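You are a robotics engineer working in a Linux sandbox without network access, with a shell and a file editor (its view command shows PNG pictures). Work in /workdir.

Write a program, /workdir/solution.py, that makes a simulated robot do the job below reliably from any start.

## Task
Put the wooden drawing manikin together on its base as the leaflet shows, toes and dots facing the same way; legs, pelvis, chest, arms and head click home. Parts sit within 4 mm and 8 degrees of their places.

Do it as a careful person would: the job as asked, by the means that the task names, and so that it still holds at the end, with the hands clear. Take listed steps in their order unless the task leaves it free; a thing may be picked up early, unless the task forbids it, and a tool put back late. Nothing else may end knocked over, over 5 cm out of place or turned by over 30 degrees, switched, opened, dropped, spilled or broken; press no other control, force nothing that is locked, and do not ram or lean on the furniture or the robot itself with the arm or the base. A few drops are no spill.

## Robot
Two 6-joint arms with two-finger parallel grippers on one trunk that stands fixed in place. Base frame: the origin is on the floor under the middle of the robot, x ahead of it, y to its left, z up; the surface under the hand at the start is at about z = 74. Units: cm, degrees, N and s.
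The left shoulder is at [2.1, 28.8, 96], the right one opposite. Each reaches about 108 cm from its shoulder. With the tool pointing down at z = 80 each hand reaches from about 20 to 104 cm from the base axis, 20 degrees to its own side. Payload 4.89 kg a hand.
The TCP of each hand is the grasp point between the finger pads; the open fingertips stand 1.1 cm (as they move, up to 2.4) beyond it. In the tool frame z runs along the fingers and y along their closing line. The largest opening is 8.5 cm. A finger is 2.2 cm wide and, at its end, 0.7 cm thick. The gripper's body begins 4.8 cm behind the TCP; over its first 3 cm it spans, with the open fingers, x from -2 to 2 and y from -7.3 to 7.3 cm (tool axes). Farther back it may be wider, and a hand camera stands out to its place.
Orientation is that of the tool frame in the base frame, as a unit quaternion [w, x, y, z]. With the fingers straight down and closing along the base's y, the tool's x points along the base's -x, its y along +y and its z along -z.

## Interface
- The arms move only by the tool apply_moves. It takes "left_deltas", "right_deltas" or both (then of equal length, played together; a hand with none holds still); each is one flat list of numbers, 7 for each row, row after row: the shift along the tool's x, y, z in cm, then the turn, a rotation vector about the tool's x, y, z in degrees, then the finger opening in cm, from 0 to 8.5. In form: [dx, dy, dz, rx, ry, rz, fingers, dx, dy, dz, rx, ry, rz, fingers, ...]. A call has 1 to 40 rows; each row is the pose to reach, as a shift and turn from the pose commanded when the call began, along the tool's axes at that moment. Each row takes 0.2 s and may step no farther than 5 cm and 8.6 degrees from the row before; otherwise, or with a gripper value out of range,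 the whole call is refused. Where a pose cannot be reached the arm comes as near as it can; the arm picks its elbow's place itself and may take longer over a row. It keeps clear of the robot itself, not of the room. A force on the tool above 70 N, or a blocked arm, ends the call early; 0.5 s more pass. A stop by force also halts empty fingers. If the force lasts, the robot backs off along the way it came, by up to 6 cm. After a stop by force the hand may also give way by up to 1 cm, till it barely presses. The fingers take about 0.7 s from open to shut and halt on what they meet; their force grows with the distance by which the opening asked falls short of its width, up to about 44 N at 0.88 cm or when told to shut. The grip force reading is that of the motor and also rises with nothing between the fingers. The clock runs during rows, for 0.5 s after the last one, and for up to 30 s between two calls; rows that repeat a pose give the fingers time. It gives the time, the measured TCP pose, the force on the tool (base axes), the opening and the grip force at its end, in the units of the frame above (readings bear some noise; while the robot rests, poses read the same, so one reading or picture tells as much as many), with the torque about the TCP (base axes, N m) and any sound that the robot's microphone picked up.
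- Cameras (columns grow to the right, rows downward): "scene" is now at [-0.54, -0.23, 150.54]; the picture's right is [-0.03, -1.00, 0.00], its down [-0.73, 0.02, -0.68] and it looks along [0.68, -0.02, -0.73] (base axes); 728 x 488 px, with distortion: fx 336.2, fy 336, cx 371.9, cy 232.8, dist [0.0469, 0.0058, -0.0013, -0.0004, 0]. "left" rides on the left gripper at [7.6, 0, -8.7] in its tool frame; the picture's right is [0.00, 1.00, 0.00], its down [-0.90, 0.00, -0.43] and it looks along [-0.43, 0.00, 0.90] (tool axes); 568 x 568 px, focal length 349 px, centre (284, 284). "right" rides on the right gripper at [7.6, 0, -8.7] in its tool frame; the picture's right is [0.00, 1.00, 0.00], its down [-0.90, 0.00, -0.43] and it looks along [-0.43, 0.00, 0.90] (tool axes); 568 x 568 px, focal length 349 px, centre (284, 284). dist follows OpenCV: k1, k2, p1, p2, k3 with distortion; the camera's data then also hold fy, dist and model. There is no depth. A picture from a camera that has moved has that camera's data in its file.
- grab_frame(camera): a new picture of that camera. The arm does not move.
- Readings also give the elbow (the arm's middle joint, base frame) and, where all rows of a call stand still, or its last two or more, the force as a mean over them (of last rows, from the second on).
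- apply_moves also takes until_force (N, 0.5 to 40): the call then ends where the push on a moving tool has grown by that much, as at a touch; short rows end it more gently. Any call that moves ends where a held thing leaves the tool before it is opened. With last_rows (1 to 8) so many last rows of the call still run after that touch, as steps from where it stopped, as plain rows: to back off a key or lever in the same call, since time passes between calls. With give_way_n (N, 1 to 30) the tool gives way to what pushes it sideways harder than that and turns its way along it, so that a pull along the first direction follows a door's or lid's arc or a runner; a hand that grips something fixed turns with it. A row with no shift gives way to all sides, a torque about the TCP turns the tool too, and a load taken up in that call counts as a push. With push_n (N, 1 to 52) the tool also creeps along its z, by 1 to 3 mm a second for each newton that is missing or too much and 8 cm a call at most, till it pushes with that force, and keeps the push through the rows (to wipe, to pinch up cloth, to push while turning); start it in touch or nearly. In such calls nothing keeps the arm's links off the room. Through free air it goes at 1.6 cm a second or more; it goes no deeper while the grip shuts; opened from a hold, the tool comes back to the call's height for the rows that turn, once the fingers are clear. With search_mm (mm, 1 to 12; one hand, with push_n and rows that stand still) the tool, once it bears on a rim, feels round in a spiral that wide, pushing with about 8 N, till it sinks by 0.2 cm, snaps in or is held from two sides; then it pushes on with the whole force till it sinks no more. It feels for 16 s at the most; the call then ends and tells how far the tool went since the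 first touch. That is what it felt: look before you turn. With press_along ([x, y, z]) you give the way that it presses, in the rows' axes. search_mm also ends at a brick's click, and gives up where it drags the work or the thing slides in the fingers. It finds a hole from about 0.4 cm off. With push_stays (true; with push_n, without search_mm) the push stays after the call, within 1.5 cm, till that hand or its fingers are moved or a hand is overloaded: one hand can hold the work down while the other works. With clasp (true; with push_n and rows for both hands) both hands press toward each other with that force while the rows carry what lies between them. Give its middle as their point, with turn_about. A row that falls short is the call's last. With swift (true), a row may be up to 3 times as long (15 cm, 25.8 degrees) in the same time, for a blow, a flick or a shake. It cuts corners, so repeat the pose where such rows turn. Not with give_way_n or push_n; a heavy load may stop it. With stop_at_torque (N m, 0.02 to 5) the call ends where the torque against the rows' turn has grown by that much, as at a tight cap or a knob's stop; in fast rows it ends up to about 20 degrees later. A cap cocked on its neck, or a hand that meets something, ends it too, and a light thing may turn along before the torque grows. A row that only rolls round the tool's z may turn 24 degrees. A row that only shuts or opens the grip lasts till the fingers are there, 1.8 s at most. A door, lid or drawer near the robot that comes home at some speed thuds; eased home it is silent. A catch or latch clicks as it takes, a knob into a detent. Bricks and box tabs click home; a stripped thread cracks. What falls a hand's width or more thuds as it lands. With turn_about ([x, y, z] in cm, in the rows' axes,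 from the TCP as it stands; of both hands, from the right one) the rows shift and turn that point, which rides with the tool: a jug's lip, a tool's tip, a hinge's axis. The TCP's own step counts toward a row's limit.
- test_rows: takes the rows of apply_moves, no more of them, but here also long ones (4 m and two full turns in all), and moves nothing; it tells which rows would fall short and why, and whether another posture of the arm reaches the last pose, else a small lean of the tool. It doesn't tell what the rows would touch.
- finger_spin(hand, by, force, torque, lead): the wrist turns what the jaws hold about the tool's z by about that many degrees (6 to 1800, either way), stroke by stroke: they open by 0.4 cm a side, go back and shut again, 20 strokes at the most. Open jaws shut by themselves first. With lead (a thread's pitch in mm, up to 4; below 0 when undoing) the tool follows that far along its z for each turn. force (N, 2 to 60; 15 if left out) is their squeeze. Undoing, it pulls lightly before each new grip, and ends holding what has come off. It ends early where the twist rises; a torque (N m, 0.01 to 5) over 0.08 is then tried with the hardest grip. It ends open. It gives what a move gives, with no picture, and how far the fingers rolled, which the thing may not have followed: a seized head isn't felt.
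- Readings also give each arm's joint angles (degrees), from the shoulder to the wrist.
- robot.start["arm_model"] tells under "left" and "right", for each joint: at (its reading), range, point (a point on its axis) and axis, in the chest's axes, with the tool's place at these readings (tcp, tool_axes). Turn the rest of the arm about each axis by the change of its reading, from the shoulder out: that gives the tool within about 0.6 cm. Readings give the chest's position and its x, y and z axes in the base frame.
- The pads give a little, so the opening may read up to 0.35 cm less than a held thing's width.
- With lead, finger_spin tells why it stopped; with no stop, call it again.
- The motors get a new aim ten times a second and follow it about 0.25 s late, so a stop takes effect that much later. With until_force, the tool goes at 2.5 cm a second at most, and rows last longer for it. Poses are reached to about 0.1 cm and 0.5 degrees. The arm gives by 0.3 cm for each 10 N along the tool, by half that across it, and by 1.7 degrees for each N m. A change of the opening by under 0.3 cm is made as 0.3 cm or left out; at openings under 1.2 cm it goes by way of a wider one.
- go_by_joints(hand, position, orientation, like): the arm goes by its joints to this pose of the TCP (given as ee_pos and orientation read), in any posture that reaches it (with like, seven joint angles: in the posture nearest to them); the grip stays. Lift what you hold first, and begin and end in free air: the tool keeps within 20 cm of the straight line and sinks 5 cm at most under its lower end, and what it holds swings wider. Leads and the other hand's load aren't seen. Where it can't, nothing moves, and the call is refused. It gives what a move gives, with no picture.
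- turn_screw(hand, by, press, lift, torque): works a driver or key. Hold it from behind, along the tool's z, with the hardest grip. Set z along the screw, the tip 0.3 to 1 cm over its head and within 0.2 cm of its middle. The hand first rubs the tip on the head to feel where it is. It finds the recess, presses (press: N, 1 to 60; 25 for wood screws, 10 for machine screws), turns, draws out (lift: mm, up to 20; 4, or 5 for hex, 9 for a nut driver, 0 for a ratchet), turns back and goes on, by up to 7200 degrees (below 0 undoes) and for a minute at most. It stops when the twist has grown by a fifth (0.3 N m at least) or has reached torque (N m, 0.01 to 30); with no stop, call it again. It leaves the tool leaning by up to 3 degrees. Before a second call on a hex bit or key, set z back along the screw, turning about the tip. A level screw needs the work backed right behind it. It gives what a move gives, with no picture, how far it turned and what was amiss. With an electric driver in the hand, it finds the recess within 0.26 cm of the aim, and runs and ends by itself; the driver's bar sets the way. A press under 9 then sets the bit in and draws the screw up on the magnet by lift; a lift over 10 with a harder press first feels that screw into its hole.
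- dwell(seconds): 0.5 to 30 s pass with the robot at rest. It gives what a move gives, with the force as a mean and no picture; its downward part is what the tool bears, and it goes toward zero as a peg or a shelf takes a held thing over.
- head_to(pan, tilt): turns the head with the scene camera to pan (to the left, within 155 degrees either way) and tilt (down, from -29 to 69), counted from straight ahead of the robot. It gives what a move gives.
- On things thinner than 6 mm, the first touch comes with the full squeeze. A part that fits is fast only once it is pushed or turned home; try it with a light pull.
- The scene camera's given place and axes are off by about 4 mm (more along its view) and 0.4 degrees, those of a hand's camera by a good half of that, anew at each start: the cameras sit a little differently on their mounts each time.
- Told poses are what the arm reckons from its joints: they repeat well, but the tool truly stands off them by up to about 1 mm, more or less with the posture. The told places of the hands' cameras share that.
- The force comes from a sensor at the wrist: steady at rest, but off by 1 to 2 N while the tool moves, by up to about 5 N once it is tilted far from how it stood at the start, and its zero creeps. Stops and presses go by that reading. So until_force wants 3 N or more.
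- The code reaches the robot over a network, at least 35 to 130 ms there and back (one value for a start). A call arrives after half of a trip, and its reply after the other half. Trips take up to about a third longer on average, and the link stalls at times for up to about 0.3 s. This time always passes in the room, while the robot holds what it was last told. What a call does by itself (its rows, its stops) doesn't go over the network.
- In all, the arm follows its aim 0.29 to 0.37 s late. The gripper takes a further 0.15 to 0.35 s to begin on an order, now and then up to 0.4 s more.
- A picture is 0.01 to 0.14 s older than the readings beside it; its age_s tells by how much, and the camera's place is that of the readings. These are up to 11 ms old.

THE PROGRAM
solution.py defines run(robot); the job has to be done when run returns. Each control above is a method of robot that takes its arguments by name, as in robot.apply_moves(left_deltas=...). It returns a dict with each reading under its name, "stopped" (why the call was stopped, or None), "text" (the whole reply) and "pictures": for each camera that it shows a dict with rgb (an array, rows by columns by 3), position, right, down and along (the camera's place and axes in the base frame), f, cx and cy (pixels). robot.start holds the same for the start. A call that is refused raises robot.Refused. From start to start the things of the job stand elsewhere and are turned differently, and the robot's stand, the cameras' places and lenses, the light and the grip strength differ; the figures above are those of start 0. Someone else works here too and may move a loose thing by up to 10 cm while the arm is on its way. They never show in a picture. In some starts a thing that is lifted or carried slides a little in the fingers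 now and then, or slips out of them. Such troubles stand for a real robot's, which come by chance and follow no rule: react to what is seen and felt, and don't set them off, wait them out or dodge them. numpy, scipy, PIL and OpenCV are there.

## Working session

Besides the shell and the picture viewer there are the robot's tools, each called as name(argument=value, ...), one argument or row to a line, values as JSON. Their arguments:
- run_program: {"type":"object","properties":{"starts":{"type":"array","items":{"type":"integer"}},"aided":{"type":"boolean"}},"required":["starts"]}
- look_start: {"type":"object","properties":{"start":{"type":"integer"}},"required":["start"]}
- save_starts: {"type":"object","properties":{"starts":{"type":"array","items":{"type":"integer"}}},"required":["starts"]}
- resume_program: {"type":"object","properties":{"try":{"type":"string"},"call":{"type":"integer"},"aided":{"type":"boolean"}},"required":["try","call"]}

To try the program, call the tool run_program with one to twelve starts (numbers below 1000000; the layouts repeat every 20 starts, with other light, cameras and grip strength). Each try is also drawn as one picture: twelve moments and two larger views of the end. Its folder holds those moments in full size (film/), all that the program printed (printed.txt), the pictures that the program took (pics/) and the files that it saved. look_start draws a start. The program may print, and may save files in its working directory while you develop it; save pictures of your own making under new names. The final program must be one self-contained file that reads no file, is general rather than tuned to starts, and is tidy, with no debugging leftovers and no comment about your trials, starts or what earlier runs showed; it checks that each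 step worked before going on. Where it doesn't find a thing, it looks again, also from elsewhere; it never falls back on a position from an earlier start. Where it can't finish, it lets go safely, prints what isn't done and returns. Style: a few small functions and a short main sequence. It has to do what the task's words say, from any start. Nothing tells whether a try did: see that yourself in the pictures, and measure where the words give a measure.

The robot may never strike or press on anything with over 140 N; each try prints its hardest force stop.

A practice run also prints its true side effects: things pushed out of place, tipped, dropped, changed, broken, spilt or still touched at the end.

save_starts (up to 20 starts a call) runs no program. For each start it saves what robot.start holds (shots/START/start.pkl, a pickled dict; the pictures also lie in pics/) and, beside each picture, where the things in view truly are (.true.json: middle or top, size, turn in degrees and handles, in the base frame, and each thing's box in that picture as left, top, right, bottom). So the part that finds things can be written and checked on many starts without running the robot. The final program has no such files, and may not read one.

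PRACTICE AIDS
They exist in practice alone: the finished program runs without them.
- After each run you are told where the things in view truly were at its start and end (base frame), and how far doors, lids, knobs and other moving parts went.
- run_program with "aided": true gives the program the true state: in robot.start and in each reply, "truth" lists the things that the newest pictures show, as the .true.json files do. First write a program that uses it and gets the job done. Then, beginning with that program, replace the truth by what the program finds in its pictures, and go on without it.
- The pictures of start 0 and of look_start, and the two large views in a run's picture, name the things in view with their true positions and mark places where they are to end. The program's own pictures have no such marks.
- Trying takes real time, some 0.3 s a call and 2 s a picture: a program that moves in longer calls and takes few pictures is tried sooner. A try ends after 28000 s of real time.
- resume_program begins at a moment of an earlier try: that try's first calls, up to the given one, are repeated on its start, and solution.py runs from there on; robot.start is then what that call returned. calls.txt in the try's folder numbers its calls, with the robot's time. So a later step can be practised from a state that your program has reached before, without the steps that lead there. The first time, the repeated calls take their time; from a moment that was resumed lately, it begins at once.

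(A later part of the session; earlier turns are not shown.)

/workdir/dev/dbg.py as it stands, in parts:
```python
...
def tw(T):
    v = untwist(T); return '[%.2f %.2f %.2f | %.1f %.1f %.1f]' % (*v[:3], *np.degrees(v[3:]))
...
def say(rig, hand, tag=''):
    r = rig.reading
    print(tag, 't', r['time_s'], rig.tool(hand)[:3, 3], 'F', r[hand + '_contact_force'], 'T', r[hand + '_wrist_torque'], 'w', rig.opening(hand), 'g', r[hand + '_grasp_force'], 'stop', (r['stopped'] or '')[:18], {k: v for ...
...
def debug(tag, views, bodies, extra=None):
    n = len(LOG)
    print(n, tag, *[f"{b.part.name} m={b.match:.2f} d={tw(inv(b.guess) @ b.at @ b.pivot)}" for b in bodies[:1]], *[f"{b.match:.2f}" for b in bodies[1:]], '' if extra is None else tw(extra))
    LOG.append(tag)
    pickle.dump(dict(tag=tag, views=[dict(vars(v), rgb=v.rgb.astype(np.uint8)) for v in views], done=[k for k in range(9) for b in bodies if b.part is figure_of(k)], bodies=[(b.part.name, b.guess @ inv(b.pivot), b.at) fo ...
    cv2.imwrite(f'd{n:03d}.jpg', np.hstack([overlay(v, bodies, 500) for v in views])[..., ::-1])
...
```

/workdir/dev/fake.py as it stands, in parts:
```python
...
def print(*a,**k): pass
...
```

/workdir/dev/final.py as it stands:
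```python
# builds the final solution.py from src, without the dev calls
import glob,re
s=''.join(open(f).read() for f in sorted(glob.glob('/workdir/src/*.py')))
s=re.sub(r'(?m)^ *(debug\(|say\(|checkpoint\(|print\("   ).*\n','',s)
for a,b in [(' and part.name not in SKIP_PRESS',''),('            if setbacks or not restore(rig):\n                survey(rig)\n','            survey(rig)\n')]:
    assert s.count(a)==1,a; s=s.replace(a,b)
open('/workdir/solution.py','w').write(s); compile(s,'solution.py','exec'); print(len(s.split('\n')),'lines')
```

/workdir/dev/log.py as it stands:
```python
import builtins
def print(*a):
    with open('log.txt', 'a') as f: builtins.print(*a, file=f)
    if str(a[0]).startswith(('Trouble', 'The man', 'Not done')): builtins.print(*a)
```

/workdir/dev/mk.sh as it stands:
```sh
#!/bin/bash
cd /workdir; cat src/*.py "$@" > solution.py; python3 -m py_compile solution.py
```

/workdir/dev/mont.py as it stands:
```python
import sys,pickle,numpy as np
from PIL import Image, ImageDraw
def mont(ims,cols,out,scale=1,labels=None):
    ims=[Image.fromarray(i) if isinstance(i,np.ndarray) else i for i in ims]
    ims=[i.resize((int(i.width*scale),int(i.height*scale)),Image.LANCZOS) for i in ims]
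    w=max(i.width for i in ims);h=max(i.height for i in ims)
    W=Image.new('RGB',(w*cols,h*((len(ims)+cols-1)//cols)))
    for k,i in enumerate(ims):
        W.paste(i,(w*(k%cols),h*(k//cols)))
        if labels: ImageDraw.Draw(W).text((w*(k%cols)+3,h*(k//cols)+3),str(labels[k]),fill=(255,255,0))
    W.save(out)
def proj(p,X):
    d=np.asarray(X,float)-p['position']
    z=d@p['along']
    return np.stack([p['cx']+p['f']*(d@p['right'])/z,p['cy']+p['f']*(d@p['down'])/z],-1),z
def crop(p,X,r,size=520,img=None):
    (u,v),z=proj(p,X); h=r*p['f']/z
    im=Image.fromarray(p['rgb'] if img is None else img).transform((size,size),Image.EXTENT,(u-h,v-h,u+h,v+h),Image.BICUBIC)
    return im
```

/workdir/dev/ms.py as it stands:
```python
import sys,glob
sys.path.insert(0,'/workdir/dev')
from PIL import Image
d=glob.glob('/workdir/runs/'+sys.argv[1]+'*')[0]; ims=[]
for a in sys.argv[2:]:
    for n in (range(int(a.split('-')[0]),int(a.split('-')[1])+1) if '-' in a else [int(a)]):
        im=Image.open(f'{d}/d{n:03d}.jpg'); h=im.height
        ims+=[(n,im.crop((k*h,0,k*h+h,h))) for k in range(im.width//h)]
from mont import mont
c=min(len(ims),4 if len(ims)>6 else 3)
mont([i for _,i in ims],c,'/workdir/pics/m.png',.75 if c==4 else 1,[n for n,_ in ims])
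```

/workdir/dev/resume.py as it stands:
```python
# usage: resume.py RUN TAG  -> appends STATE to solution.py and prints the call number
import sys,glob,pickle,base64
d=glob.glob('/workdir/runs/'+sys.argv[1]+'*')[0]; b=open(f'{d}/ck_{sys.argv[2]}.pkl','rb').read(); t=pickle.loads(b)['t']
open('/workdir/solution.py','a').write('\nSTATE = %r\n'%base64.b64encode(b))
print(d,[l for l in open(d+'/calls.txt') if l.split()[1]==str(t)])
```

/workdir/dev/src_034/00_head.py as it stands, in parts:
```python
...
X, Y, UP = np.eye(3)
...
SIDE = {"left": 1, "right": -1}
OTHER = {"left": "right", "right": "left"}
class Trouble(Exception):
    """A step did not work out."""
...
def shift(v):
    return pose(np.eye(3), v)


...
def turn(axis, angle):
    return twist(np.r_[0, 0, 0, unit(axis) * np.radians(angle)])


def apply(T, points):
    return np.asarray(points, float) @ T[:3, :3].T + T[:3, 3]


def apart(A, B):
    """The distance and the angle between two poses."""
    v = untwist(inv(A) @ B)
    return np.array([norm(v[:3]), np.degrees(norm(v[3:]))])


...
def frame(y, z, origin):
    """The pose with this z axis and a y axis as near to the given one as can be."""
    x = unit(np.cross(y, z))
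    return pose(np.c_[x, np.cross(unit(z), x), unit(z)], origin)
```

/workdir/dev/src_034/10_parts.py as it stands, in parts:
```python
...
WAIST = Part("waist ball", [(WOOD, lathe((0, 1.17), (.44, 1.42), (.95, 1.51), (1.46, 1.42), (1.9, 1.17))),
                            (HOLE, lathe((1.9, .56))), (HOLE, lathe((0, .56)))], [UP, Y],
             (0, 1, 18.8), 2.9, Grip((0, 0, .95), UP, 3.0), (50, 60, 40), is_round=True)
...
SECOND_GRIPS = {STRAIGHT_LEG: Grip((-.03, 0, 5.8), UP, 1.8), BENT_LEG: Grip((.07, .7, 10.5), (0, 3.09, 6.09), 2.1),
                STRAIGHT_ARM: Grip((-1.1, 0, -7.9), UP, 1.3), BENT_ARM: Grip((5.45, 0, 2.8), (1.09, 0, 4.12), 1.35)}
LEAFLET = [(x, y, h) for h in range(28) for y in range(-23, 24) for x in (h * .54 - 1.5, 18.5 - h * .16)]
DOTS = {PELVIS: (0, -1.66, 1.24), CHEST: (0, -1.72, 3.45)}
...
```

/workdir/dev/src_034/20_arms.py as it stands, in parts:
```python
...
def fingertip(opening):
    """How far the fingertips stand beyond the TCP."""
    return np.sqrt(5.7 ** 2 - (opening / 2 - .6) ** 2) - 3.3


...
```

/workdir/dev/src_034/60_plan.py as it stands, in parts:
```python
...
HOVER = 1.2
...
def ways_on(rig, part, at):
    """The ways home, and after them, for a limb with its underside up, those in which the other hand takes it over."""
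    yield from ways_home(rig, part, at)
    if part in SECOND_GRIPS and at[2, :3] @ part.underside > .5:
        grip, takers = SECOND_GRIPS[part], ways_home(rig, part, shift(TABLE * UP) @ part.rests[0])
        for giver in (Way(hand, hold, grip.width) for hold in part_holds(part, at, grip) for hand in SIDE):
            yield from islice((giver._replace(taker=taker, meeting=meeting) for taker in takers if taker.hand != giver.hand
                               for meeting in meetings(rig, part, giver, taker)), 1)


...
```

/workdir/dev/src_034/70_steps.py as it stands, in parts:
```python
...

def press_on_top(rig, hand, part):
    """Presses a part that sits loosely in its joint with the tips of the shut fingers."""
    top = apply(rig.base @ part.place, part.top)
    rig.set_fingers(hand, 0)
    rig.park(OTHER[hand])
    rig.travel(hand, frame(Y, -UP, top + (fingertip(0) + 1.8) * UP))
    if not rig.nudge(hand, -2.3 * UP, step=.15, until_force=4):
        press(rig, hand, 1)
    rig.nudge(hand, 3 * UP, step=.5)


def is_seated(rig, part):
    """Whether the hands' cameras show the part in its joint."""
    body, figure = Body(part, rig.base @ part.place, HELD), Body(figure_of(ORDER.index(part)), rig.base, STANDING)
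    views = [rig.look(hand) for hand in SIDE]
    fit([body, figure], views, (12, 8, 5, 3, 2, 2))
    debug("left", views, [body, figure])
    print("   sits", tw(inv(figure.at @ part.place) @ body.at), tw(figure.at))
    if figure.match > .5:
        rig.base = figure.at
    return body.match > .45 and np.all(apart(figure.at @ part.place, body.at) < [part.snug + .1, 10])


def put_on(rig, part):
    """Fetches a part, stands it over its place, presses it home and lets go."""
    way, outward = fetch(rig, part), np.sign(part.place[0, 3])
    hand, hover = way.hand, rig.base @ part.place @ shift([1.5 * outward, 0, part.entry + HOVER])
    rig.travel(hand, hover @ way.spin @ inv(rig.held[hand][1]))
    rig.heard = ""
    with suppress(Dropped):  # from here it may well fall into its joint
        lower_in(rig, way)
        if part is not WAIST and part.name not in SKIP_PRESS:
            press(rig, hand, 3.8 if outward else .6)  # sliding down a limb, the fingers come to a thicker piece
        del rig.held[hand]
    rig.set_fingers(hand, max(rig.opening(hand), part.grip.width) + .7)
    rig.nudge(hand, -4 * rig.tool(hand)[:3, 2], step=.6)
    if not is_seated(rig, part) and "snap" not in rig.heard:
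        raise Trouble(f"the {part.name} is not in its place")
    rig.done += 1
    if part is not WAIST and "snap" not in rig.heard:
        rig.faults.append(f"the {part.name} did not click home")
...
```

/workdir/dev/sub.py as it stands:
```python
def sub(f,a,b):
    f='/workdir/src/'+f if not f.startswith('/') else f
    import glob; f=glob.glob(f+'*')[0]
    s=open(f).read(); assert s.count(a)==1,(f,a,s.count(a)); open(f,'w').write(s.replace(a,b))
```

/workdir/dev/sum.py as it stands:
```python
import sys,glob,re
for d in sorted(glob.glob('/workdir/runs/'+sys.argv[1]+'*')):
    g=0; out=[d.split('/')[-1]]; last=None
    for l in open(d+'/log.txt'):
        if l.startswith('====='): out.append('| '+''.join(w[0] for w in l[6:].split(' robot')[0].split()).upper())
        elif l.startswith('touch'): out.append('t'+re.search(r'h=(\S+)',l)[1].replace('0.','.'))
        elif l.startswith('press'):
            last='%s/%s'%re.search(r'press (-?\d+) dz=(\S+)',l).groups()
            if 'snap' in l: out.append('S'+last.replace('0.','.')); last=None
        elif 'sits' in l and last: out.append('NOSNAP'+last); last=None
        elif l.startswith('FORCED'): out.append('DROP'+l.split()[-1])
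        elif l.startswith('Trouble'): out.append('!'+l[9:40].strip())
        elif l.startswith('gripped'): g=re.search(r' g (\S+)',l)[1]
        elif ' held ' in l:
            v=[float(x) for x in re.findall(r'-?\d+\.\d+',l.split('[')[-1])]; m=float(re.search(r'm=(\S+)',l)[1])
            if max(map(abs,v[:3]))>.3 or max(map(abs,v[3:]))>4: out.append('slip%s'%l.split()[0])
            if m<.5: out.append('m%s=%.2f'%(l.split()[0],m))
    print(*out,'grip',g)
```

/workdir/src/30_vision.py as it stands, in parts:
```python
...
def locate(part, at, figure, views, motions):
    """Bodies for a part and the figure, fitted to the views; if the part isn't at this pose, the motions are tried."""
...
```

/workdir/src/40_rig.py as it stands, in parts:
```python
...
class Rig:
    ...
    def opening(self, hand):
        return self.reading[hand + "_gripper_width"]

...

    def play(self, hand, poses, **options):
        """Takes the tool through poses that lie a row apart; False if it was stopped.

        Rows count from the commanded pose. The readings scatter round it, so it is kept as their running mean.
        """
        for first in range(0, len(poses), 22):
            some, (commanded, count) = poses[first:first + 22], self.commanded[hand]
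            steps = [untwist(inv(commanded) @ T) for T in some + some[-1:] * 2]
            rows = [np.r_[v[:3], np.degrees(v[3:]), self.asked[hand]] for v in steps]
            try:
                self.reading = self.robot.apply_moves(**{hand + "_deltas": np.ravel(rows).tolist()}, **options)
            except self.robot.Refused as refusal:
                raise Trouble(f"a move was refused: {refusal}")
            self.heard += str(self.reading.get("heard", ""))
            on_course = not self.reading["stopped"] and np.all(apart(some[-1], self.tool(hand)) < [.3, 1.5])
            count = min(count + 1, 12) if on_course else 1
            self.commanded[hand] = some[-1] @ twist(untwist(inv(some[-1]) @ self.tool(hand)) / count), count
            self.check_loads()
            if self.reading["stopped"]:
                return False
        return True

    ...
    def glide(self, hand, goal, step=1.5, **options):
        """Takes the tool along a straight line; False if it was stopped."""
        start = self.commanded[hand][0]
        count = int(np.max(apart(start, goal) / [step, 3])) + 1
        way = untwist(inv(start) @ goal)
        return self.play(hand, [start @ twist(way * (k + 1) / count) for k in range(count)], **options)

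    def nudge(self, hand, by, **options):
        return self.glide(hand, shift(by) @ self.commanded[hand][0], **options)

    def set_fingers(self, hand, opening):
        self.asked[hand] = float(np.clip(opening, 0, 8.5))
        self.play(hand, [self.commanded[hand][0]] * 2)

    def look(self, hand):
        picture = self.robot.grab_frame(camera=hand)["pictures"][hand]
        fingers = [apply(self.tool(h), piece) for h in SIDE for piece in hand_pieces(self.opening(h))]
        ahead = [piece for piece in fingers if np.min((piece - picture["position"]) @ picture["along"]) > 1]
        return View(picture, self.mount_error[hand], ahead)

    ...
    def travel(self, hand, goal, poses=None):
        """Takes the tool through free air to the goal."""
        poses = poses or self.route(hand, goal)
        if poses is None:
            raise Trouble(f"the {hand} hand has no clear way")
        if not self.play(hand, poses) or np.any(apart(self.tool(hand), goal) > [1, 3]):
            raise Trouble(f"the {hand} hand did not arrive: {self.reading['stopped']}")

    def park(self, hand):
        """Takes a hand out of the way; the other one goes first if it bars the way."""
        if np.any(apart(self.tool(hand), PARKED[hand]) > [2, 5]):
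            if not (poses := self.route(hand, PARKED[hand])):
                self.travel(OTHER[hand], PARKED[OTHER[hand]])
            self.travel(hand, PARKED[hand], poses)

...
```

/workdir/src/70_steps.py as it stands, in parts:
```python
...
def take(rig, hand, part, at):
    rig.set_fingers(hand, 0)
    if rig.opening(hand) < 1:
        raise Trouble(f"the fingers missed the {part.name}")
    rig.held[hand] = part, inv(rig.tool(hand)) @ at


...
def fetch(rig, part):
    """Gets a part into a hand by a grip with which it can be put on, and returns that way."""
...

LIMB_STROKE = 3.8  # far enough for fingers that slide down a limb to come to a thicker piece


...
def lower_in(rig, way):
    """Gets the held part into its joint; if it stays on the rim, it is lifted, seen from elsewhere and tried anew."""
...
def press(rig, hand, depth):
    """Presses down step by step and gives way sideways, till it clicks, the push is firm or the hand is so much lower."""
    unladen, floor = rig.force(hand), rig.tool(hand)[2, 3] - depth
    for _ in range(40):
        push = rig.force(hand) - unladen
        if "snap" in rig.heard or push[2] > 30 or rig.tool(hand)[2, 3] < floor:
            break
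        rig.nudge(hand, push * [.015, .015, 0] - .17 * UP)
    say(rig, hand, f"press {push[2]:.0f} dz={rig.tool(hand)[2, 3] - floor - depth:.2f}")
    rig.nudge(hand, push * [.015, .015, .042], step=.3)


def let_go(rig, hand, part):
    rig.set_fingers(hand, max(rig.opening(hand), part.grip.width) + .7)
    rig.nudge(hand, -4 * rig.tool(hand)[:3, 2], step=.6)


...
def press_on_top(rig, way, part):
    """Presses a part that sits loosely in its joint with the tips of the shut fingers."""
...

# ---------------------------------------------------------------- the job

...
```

```bash
cd /workdir && python3 - <<'EOF'
s=open('src/70_steps.py').read()
a=s.index('def let_go(rig, hand, part):'); b=s.index('# ---------------------------------------------------------------- the job')
s=s[:a]+'''def press_on_top(rig, hand, part):
    """Presses a part that sits loosely in its joint with the tips of the shut fingers."""
    top = apply(rig.base @ part.place, part.top)
    rig.set_fingers(hand, 0)
    rig.park(OTHER[hand])
    rig.travel(hand, frame(Y, -UP, top + (fingertip(0) + 1.8) * UP))
    if not rig.nudge(hand, -2.3 * UP, step=.15, until_force=4):
        press(rig, hand, 1)
    rig.nudge(hand, 3 * UP, step=.5)


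def find_at_joint(rig, part):
    """The pose in which the hands' cameras show a part that was let go at its joint."""
    home, views = rig.base @ part.place, [rig.look(hand) for hand in SIDE]
    body, figure = locate(part, home, rig.figure(), views, home @ part.joint @ LEANS @ inv(home @ part.joint))
    debug("left", views, [body, figure])
    print("   sits", tw(inv(figure.at @ part.place) @ body.at), tw(figure.at))
    if figure.match > .5:
        rig.base = figure.at
    if body.match < .45 and not rig.clicked():
        raise Trouble(f"the {part.name} is not in its place")
    return body.at


def is_seated(rig, part, at):
    return rig.clicked() or np.all(apart(rig.base @ part.place, at) < [part.snug + .1, 10])


def set_in(rig, way, part):
    """Gets the held part into its joint, presses it and lets go; returns the pose in which it is left."""
    hand = way.hand
    with suppress(Dropped):  # from here it may well fall into its joint
        lower_in(rig, way)
        if part is not WAIST and part.name not in SKIP_PRESS:
            press(rig, hand, 3.8 if part in LIMBS else .6)  # sliding down a limb, the fingers come to a thicker piece
        del rig.held[hand]
    rig.set_fingers(hand, max(rig.opening(hand), way.width) + .7)
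    rig.nudge(hand, -4 * rig.tool(hand)[:3, 2], step=.6)
    return find_at_joint(rig, part)


def take_again(rig, way, part, at):
    """Grips a part that sits badly in its joint, and lifts it out."""
    hand, tool = way.hand, at @ way.spin @ way.hold
    rig.set_fingers(hand, way.width + 2)
    rig.glide(hand, shift(-4 * tool[:3, 2]) @ tool, step=.5)
    if not rig.glide(hand, tool, step=.4, until_force=5):
        rig.nudge(hand, -4 * tool[:3, 2])
        raise Trouble(f"the fingers met something beside the {part.name}")
    take(rig, hand, part, at @ way.spin)
    say(rig, hand, "AGAIN")
    rig.nudge(hand, (part.entry + HOVER) * UP, step=.3)


def put_on(rig, part):
    """Fetches a part, stands it over its place and gets it home."""
    way = fetch(rig, part)
    hover = rig.base @ part.place @ shift([1.5 * np.sign(part.place[0, 3]), 0, part.entry + HOVER])
    rig.travel(way.hand, hover @ way.spin @ inv(rig.held[way.hand][1]))
    rig.heard = ""
    at = set_in(rig, way, part)
    for _ in range(2):
        if not (rig.clicked() if part in LIMBS else is_seated(rig, part, at)):
            take_again(rig, way, part, at)
            at = set_in(rig, way, part)
    if not is_seated(rig, part, at):
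        raise Trouble(f"the {part.name} does not sit in its joint")
    rig.done += 1
    if part is not WAIST and not rig.clicked():
        rig.faults.append(f"the {part.name} did not click home")
        if part not in LIMBS:
            press_on_top(rig, way.hand, part)
        if rig.clicked():
            rig.faults.pop()
    rig.park(OTHER[way.hand])


'''+s[b:]
open('src/70_steps.py','w').write(s)
exec(open('dev/sub.py').read())
sub('70','LIMB_STROKE = 3.8  # far enough for fingers that slide down a limb to come to a thicker piece\n',
 'LEANS = np.array([shift(z * UP) @ turn(X, a) @ turn(Y, b) for z, a, b in product((.15, .5, .9), *[range(-15, 16)] * 2)])\n')
sub('70','if "snap" in rig.heard or push[2]','if rig.clicked() or push[2]')
sub('40','''    def play(self''','''    def clicked(self):
        return "snap" in self.heard

    def play(self''')
sub('10','LEAFLET = [','LIMBS = list(SECOND_GRIPS)\nLEAFLET = [')
sub('60','if part in SECOND_GRIPS and','if part in LIMBS and')
EOF
cat > dev/skip.py <<'EOF'
class Once(list):
    def __contains__(s, n):
        if list.__contains__(s, n): s.remove(n); return True
        return False
SKIP_PRESS = Once(["straight leg", "bent leg", "straight arm", "bent arm", "pelvis", "chest", "head"])
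EOF
sed -i "s/        elif l.startswith('FORCED')/        elif l.startswith('AGAIN'): out.append('AGAIN')\n&/" dev/sum.py
python3 dev/fake.py 0 && dev/mk.sh dev/dbg.py dev/log.py dev/skip.py
```

```text
0 None [73.  3.] cpu 14 t 667 n 235 minx 60 (edge 57) maxz 111 slide SL:r46(22/-90/28) BL:r42(22/-90/18) mvP mvC mvSA P:l34(22/110/28) WB:l50(22/110/18) C:l45(22/130/28) BA:r-4(22/-90/28) SA:r-8(22/-90/28) H:r44(22/-110/28)
```

run_program(
  starts=[60,85],
  aided=true,
)

```text
start 60: the program ran to its end; ended at 1925 s after 942 calls; force stops 0; side effects: none; picture: runs/038_start60/film.png
truly, at the start (base frame, cm): manikin base middle [63.1, -8.2, 74.9], turned -161.0 degrees; waist ball middle [90.1, 18.0, 74.9], turned -12.0 degrees; straight leg middle [59.8, -27.9, 75.1], turned -92.0 degrees; bent leg middle [63.8, 14.6, 75.1], turned -106.0 degrees; pelvis block middle [76.9, -19.1, 75.1], turned -11.0 degrees; chest block middle [85.5, 3.0, 75.7], turned -131.0 degrees; straight arm middle [78.1, 15.9, 74.7], turned -107.0 degrees; bent arm middle [69.8, -34.8, 74.6], turned -110.0 degrees; manikin head middle [84.0, -32.1, 75.4], turned -139.0 degrees
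truly, at the end (base frame, cm): manikin base middle [72.4, 4.0, 74.9], turned -33.0 degrees; waist ball middle [73.0, 4.8, 93.7], turned -44.0 degrees; straight leg middle [73.6, 3.2, 83.0], turned -33.0 degrees; bent leg middle [70.5, 3.6, 83.0], turned -32.0 degrees; pelvis block middle [73.0, 4.8, 92.9], turned -31.0 degrees; chest block middle [73.0, 4.9, 98.4], turned -32.0 degrees; straight arm middle [70.5, 6.5, 94.0], turned -34.0 degrees; bent arm middle [78.2, 1.6, 102.4], turned -32.0 degrees; manikin head middle [84.0, -32.1, 75.4], turned -139.0 degrees; crayon box middle [68.0, 58.5, 74.8], turned 7.0 degrees; red mailer right inner wall middle [68.7, 67.6, 74.1], turned to 0.0 degrees (shut 90.0, open 0.0); red mailer right front ear middle [61.0, 74.3, 74.1], turned to -0.0 degrees (shut 90.0, open 0.0); red mailer right wall top middle [68.7, 70.5, 74.1], turned to -0.0 degrees (shut 90.0, open 0.0); nib box middle [79.0, 58.0, 74.8], turned -100.0 degrees; red mailer right outer wall middle [68.7, 73.5, 74.1], turned to -0.0 degrees (shut 90.0, open 0.0)
truly, parts that move: red mailer right inner wall turns from 90 (shut) to 0 (open) degrees: 0 at the start, 0 to 0 on the way, 0 at the end; red mailer right front ear turns from 90 (shut) to 0 (open) degrees: -0 at the start, -0 to -0 on the way, -0 at the end; red mailer right wall top turns from 90 (shut) to 0 (open) degrees: -0 at the start, -0 to -0 on the way, -0 at the end; red mailer right outer wall turns from 90 (shut) to 0 (open) degrees: -0 at the start, -0 to -0 on the way, -0 at the end; red mailer right back ear turns from 90 (shut) to 0 (open) degrees: 0 at the start, 0 to 0 on the way, 0 at the end; red mailer right lid wing turns from 90 (shut) to 0 (open) degrees: 0 at the start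, 0 to 0 on the way, 0 at the end
Trouble: the straight leg is no longer in the fingers
Trouble: the straight leg is no longer in the fingers
Trouble: the pelvis has shifted in the fingers
Trouble: the waist ball is no longer in the fingers
Trouble: the fingers missed the straight arm
Trouble: the straight arm has not been seen
Trouble: the straight arm has not been seen
Trouble: the straight arm has not been seen
Trouble: the straight arm has not been seen
Not done: the straight arm is not on; the head is not on

start 85: the program ran to its end; ended at 1379 s after 674 calls; force stops 0; side effects: none; picture: runs/038_start85/film.png
truly, at the start (base frame, cm): manikin base middle [70.4, -1.5, 74.9], turned 162.0 degrees; waist ball middle [89.0, -18.6, 74.9], turned -89.0 degrees; straight leg middle [59.4, -24.5, 75.1], turned -89.0 degrees; bent leg middle [66.2, 24.2, 75.1], turned -88.0 degrees; pelvis block middle [79.3, -16.0, 75.1], turned 147.0 degrees; chest block middle [87.4, 16.6, 75.7], turned 127.0 degrees; straight arm middle [85.6, 25.8, 74.7], turned -88.0 degrees; bent arm middle [67.3, -22.2, 74.6], turned -88.0 degrees; manikin head middle [86.3, -3.2, 75.4], turned -158.0 degrees
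truly, at the end (base frame, cm): manikin base middle [72.9, 3.7, 74.9], turned -31.0 degrees; waist ball middle [73.4, 4.5, 93.7], turned 75.0 degrees; straight leg middle [74.1, 3.0, 83.0], turned -30.0 degrees; bent leg middle [70.9, 3.2, 83.0], turned -29.0 degrees; pelvis block middle [73.4, 4.6, 92.9], turned -32.0 degrees; chest block middle [73.4, 4.6, 98.4], turned -31.0 degrees; straight arm middle [70.9, 6.3, 94.0], turned -33.0 degrees; bent arm middle [78.6, 1.4, 102.4], turned -31.0 degrees; manikin head middle [89.0, -3.0, 75.4], turned -158.0 degrees; crayon box middle [68.0, 63.5, 74.8], turned 7.0 degrees; red mailer right inner wall middle [68.7, 72.6, 74.1], turned to 0.0 degrees (shut 90.0, open 0.0); nib box middle [79.0, 63.0, 74.8], turned -100.0 degrees; red mailer right front ear middle [61.1, 79.3, 74.1], turned to -0.0 degrees (shut 90.0, open 0.0); red mailer right wall top middle [68.7, 75.5, 74.1], turned to -0.0 degrees (shut 90.0, open 0.0)
truly, parts that move: red mailer right inner wall turns from 90 (shut) to 0 (open) degrees: 0 at the start, 0 to 0 on the way, 0 at the end; red mailer right front ear turns from 90 (shut) to 0 (open) degrees: -0 at the start, -0 to -0 on the way, -0 at the end; red mailer right wall top turns from 90 (shut) to 0 (open) degrees: -0 at the start, -0 to -0 on the way, -0 at the end; red mailer right outer wall turns from 90 (shut) to 0 (open) degrees: -0 at the start, -0 to -0 on the way, -0 at the end; red mailer right back ear turns from 90 (shut) to 0 (open) degrees: 0 at the start, 0 to 0 on the way, 0 at the end; red mailer right lid wing turns from 90 (shut) to 0 (open) degrees: 0 at the start, 0 to 0 on the way, 0 at the end
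Trouble: the fingers missed the straight arm
Trouble: the straight arm has not been seen
Trouble: the straight arm has not been seen
Trouble: the straight arm has not been seen
Trouble: the straight arm has not been seen
Not done: the straight arm is not on; the head is not on
```

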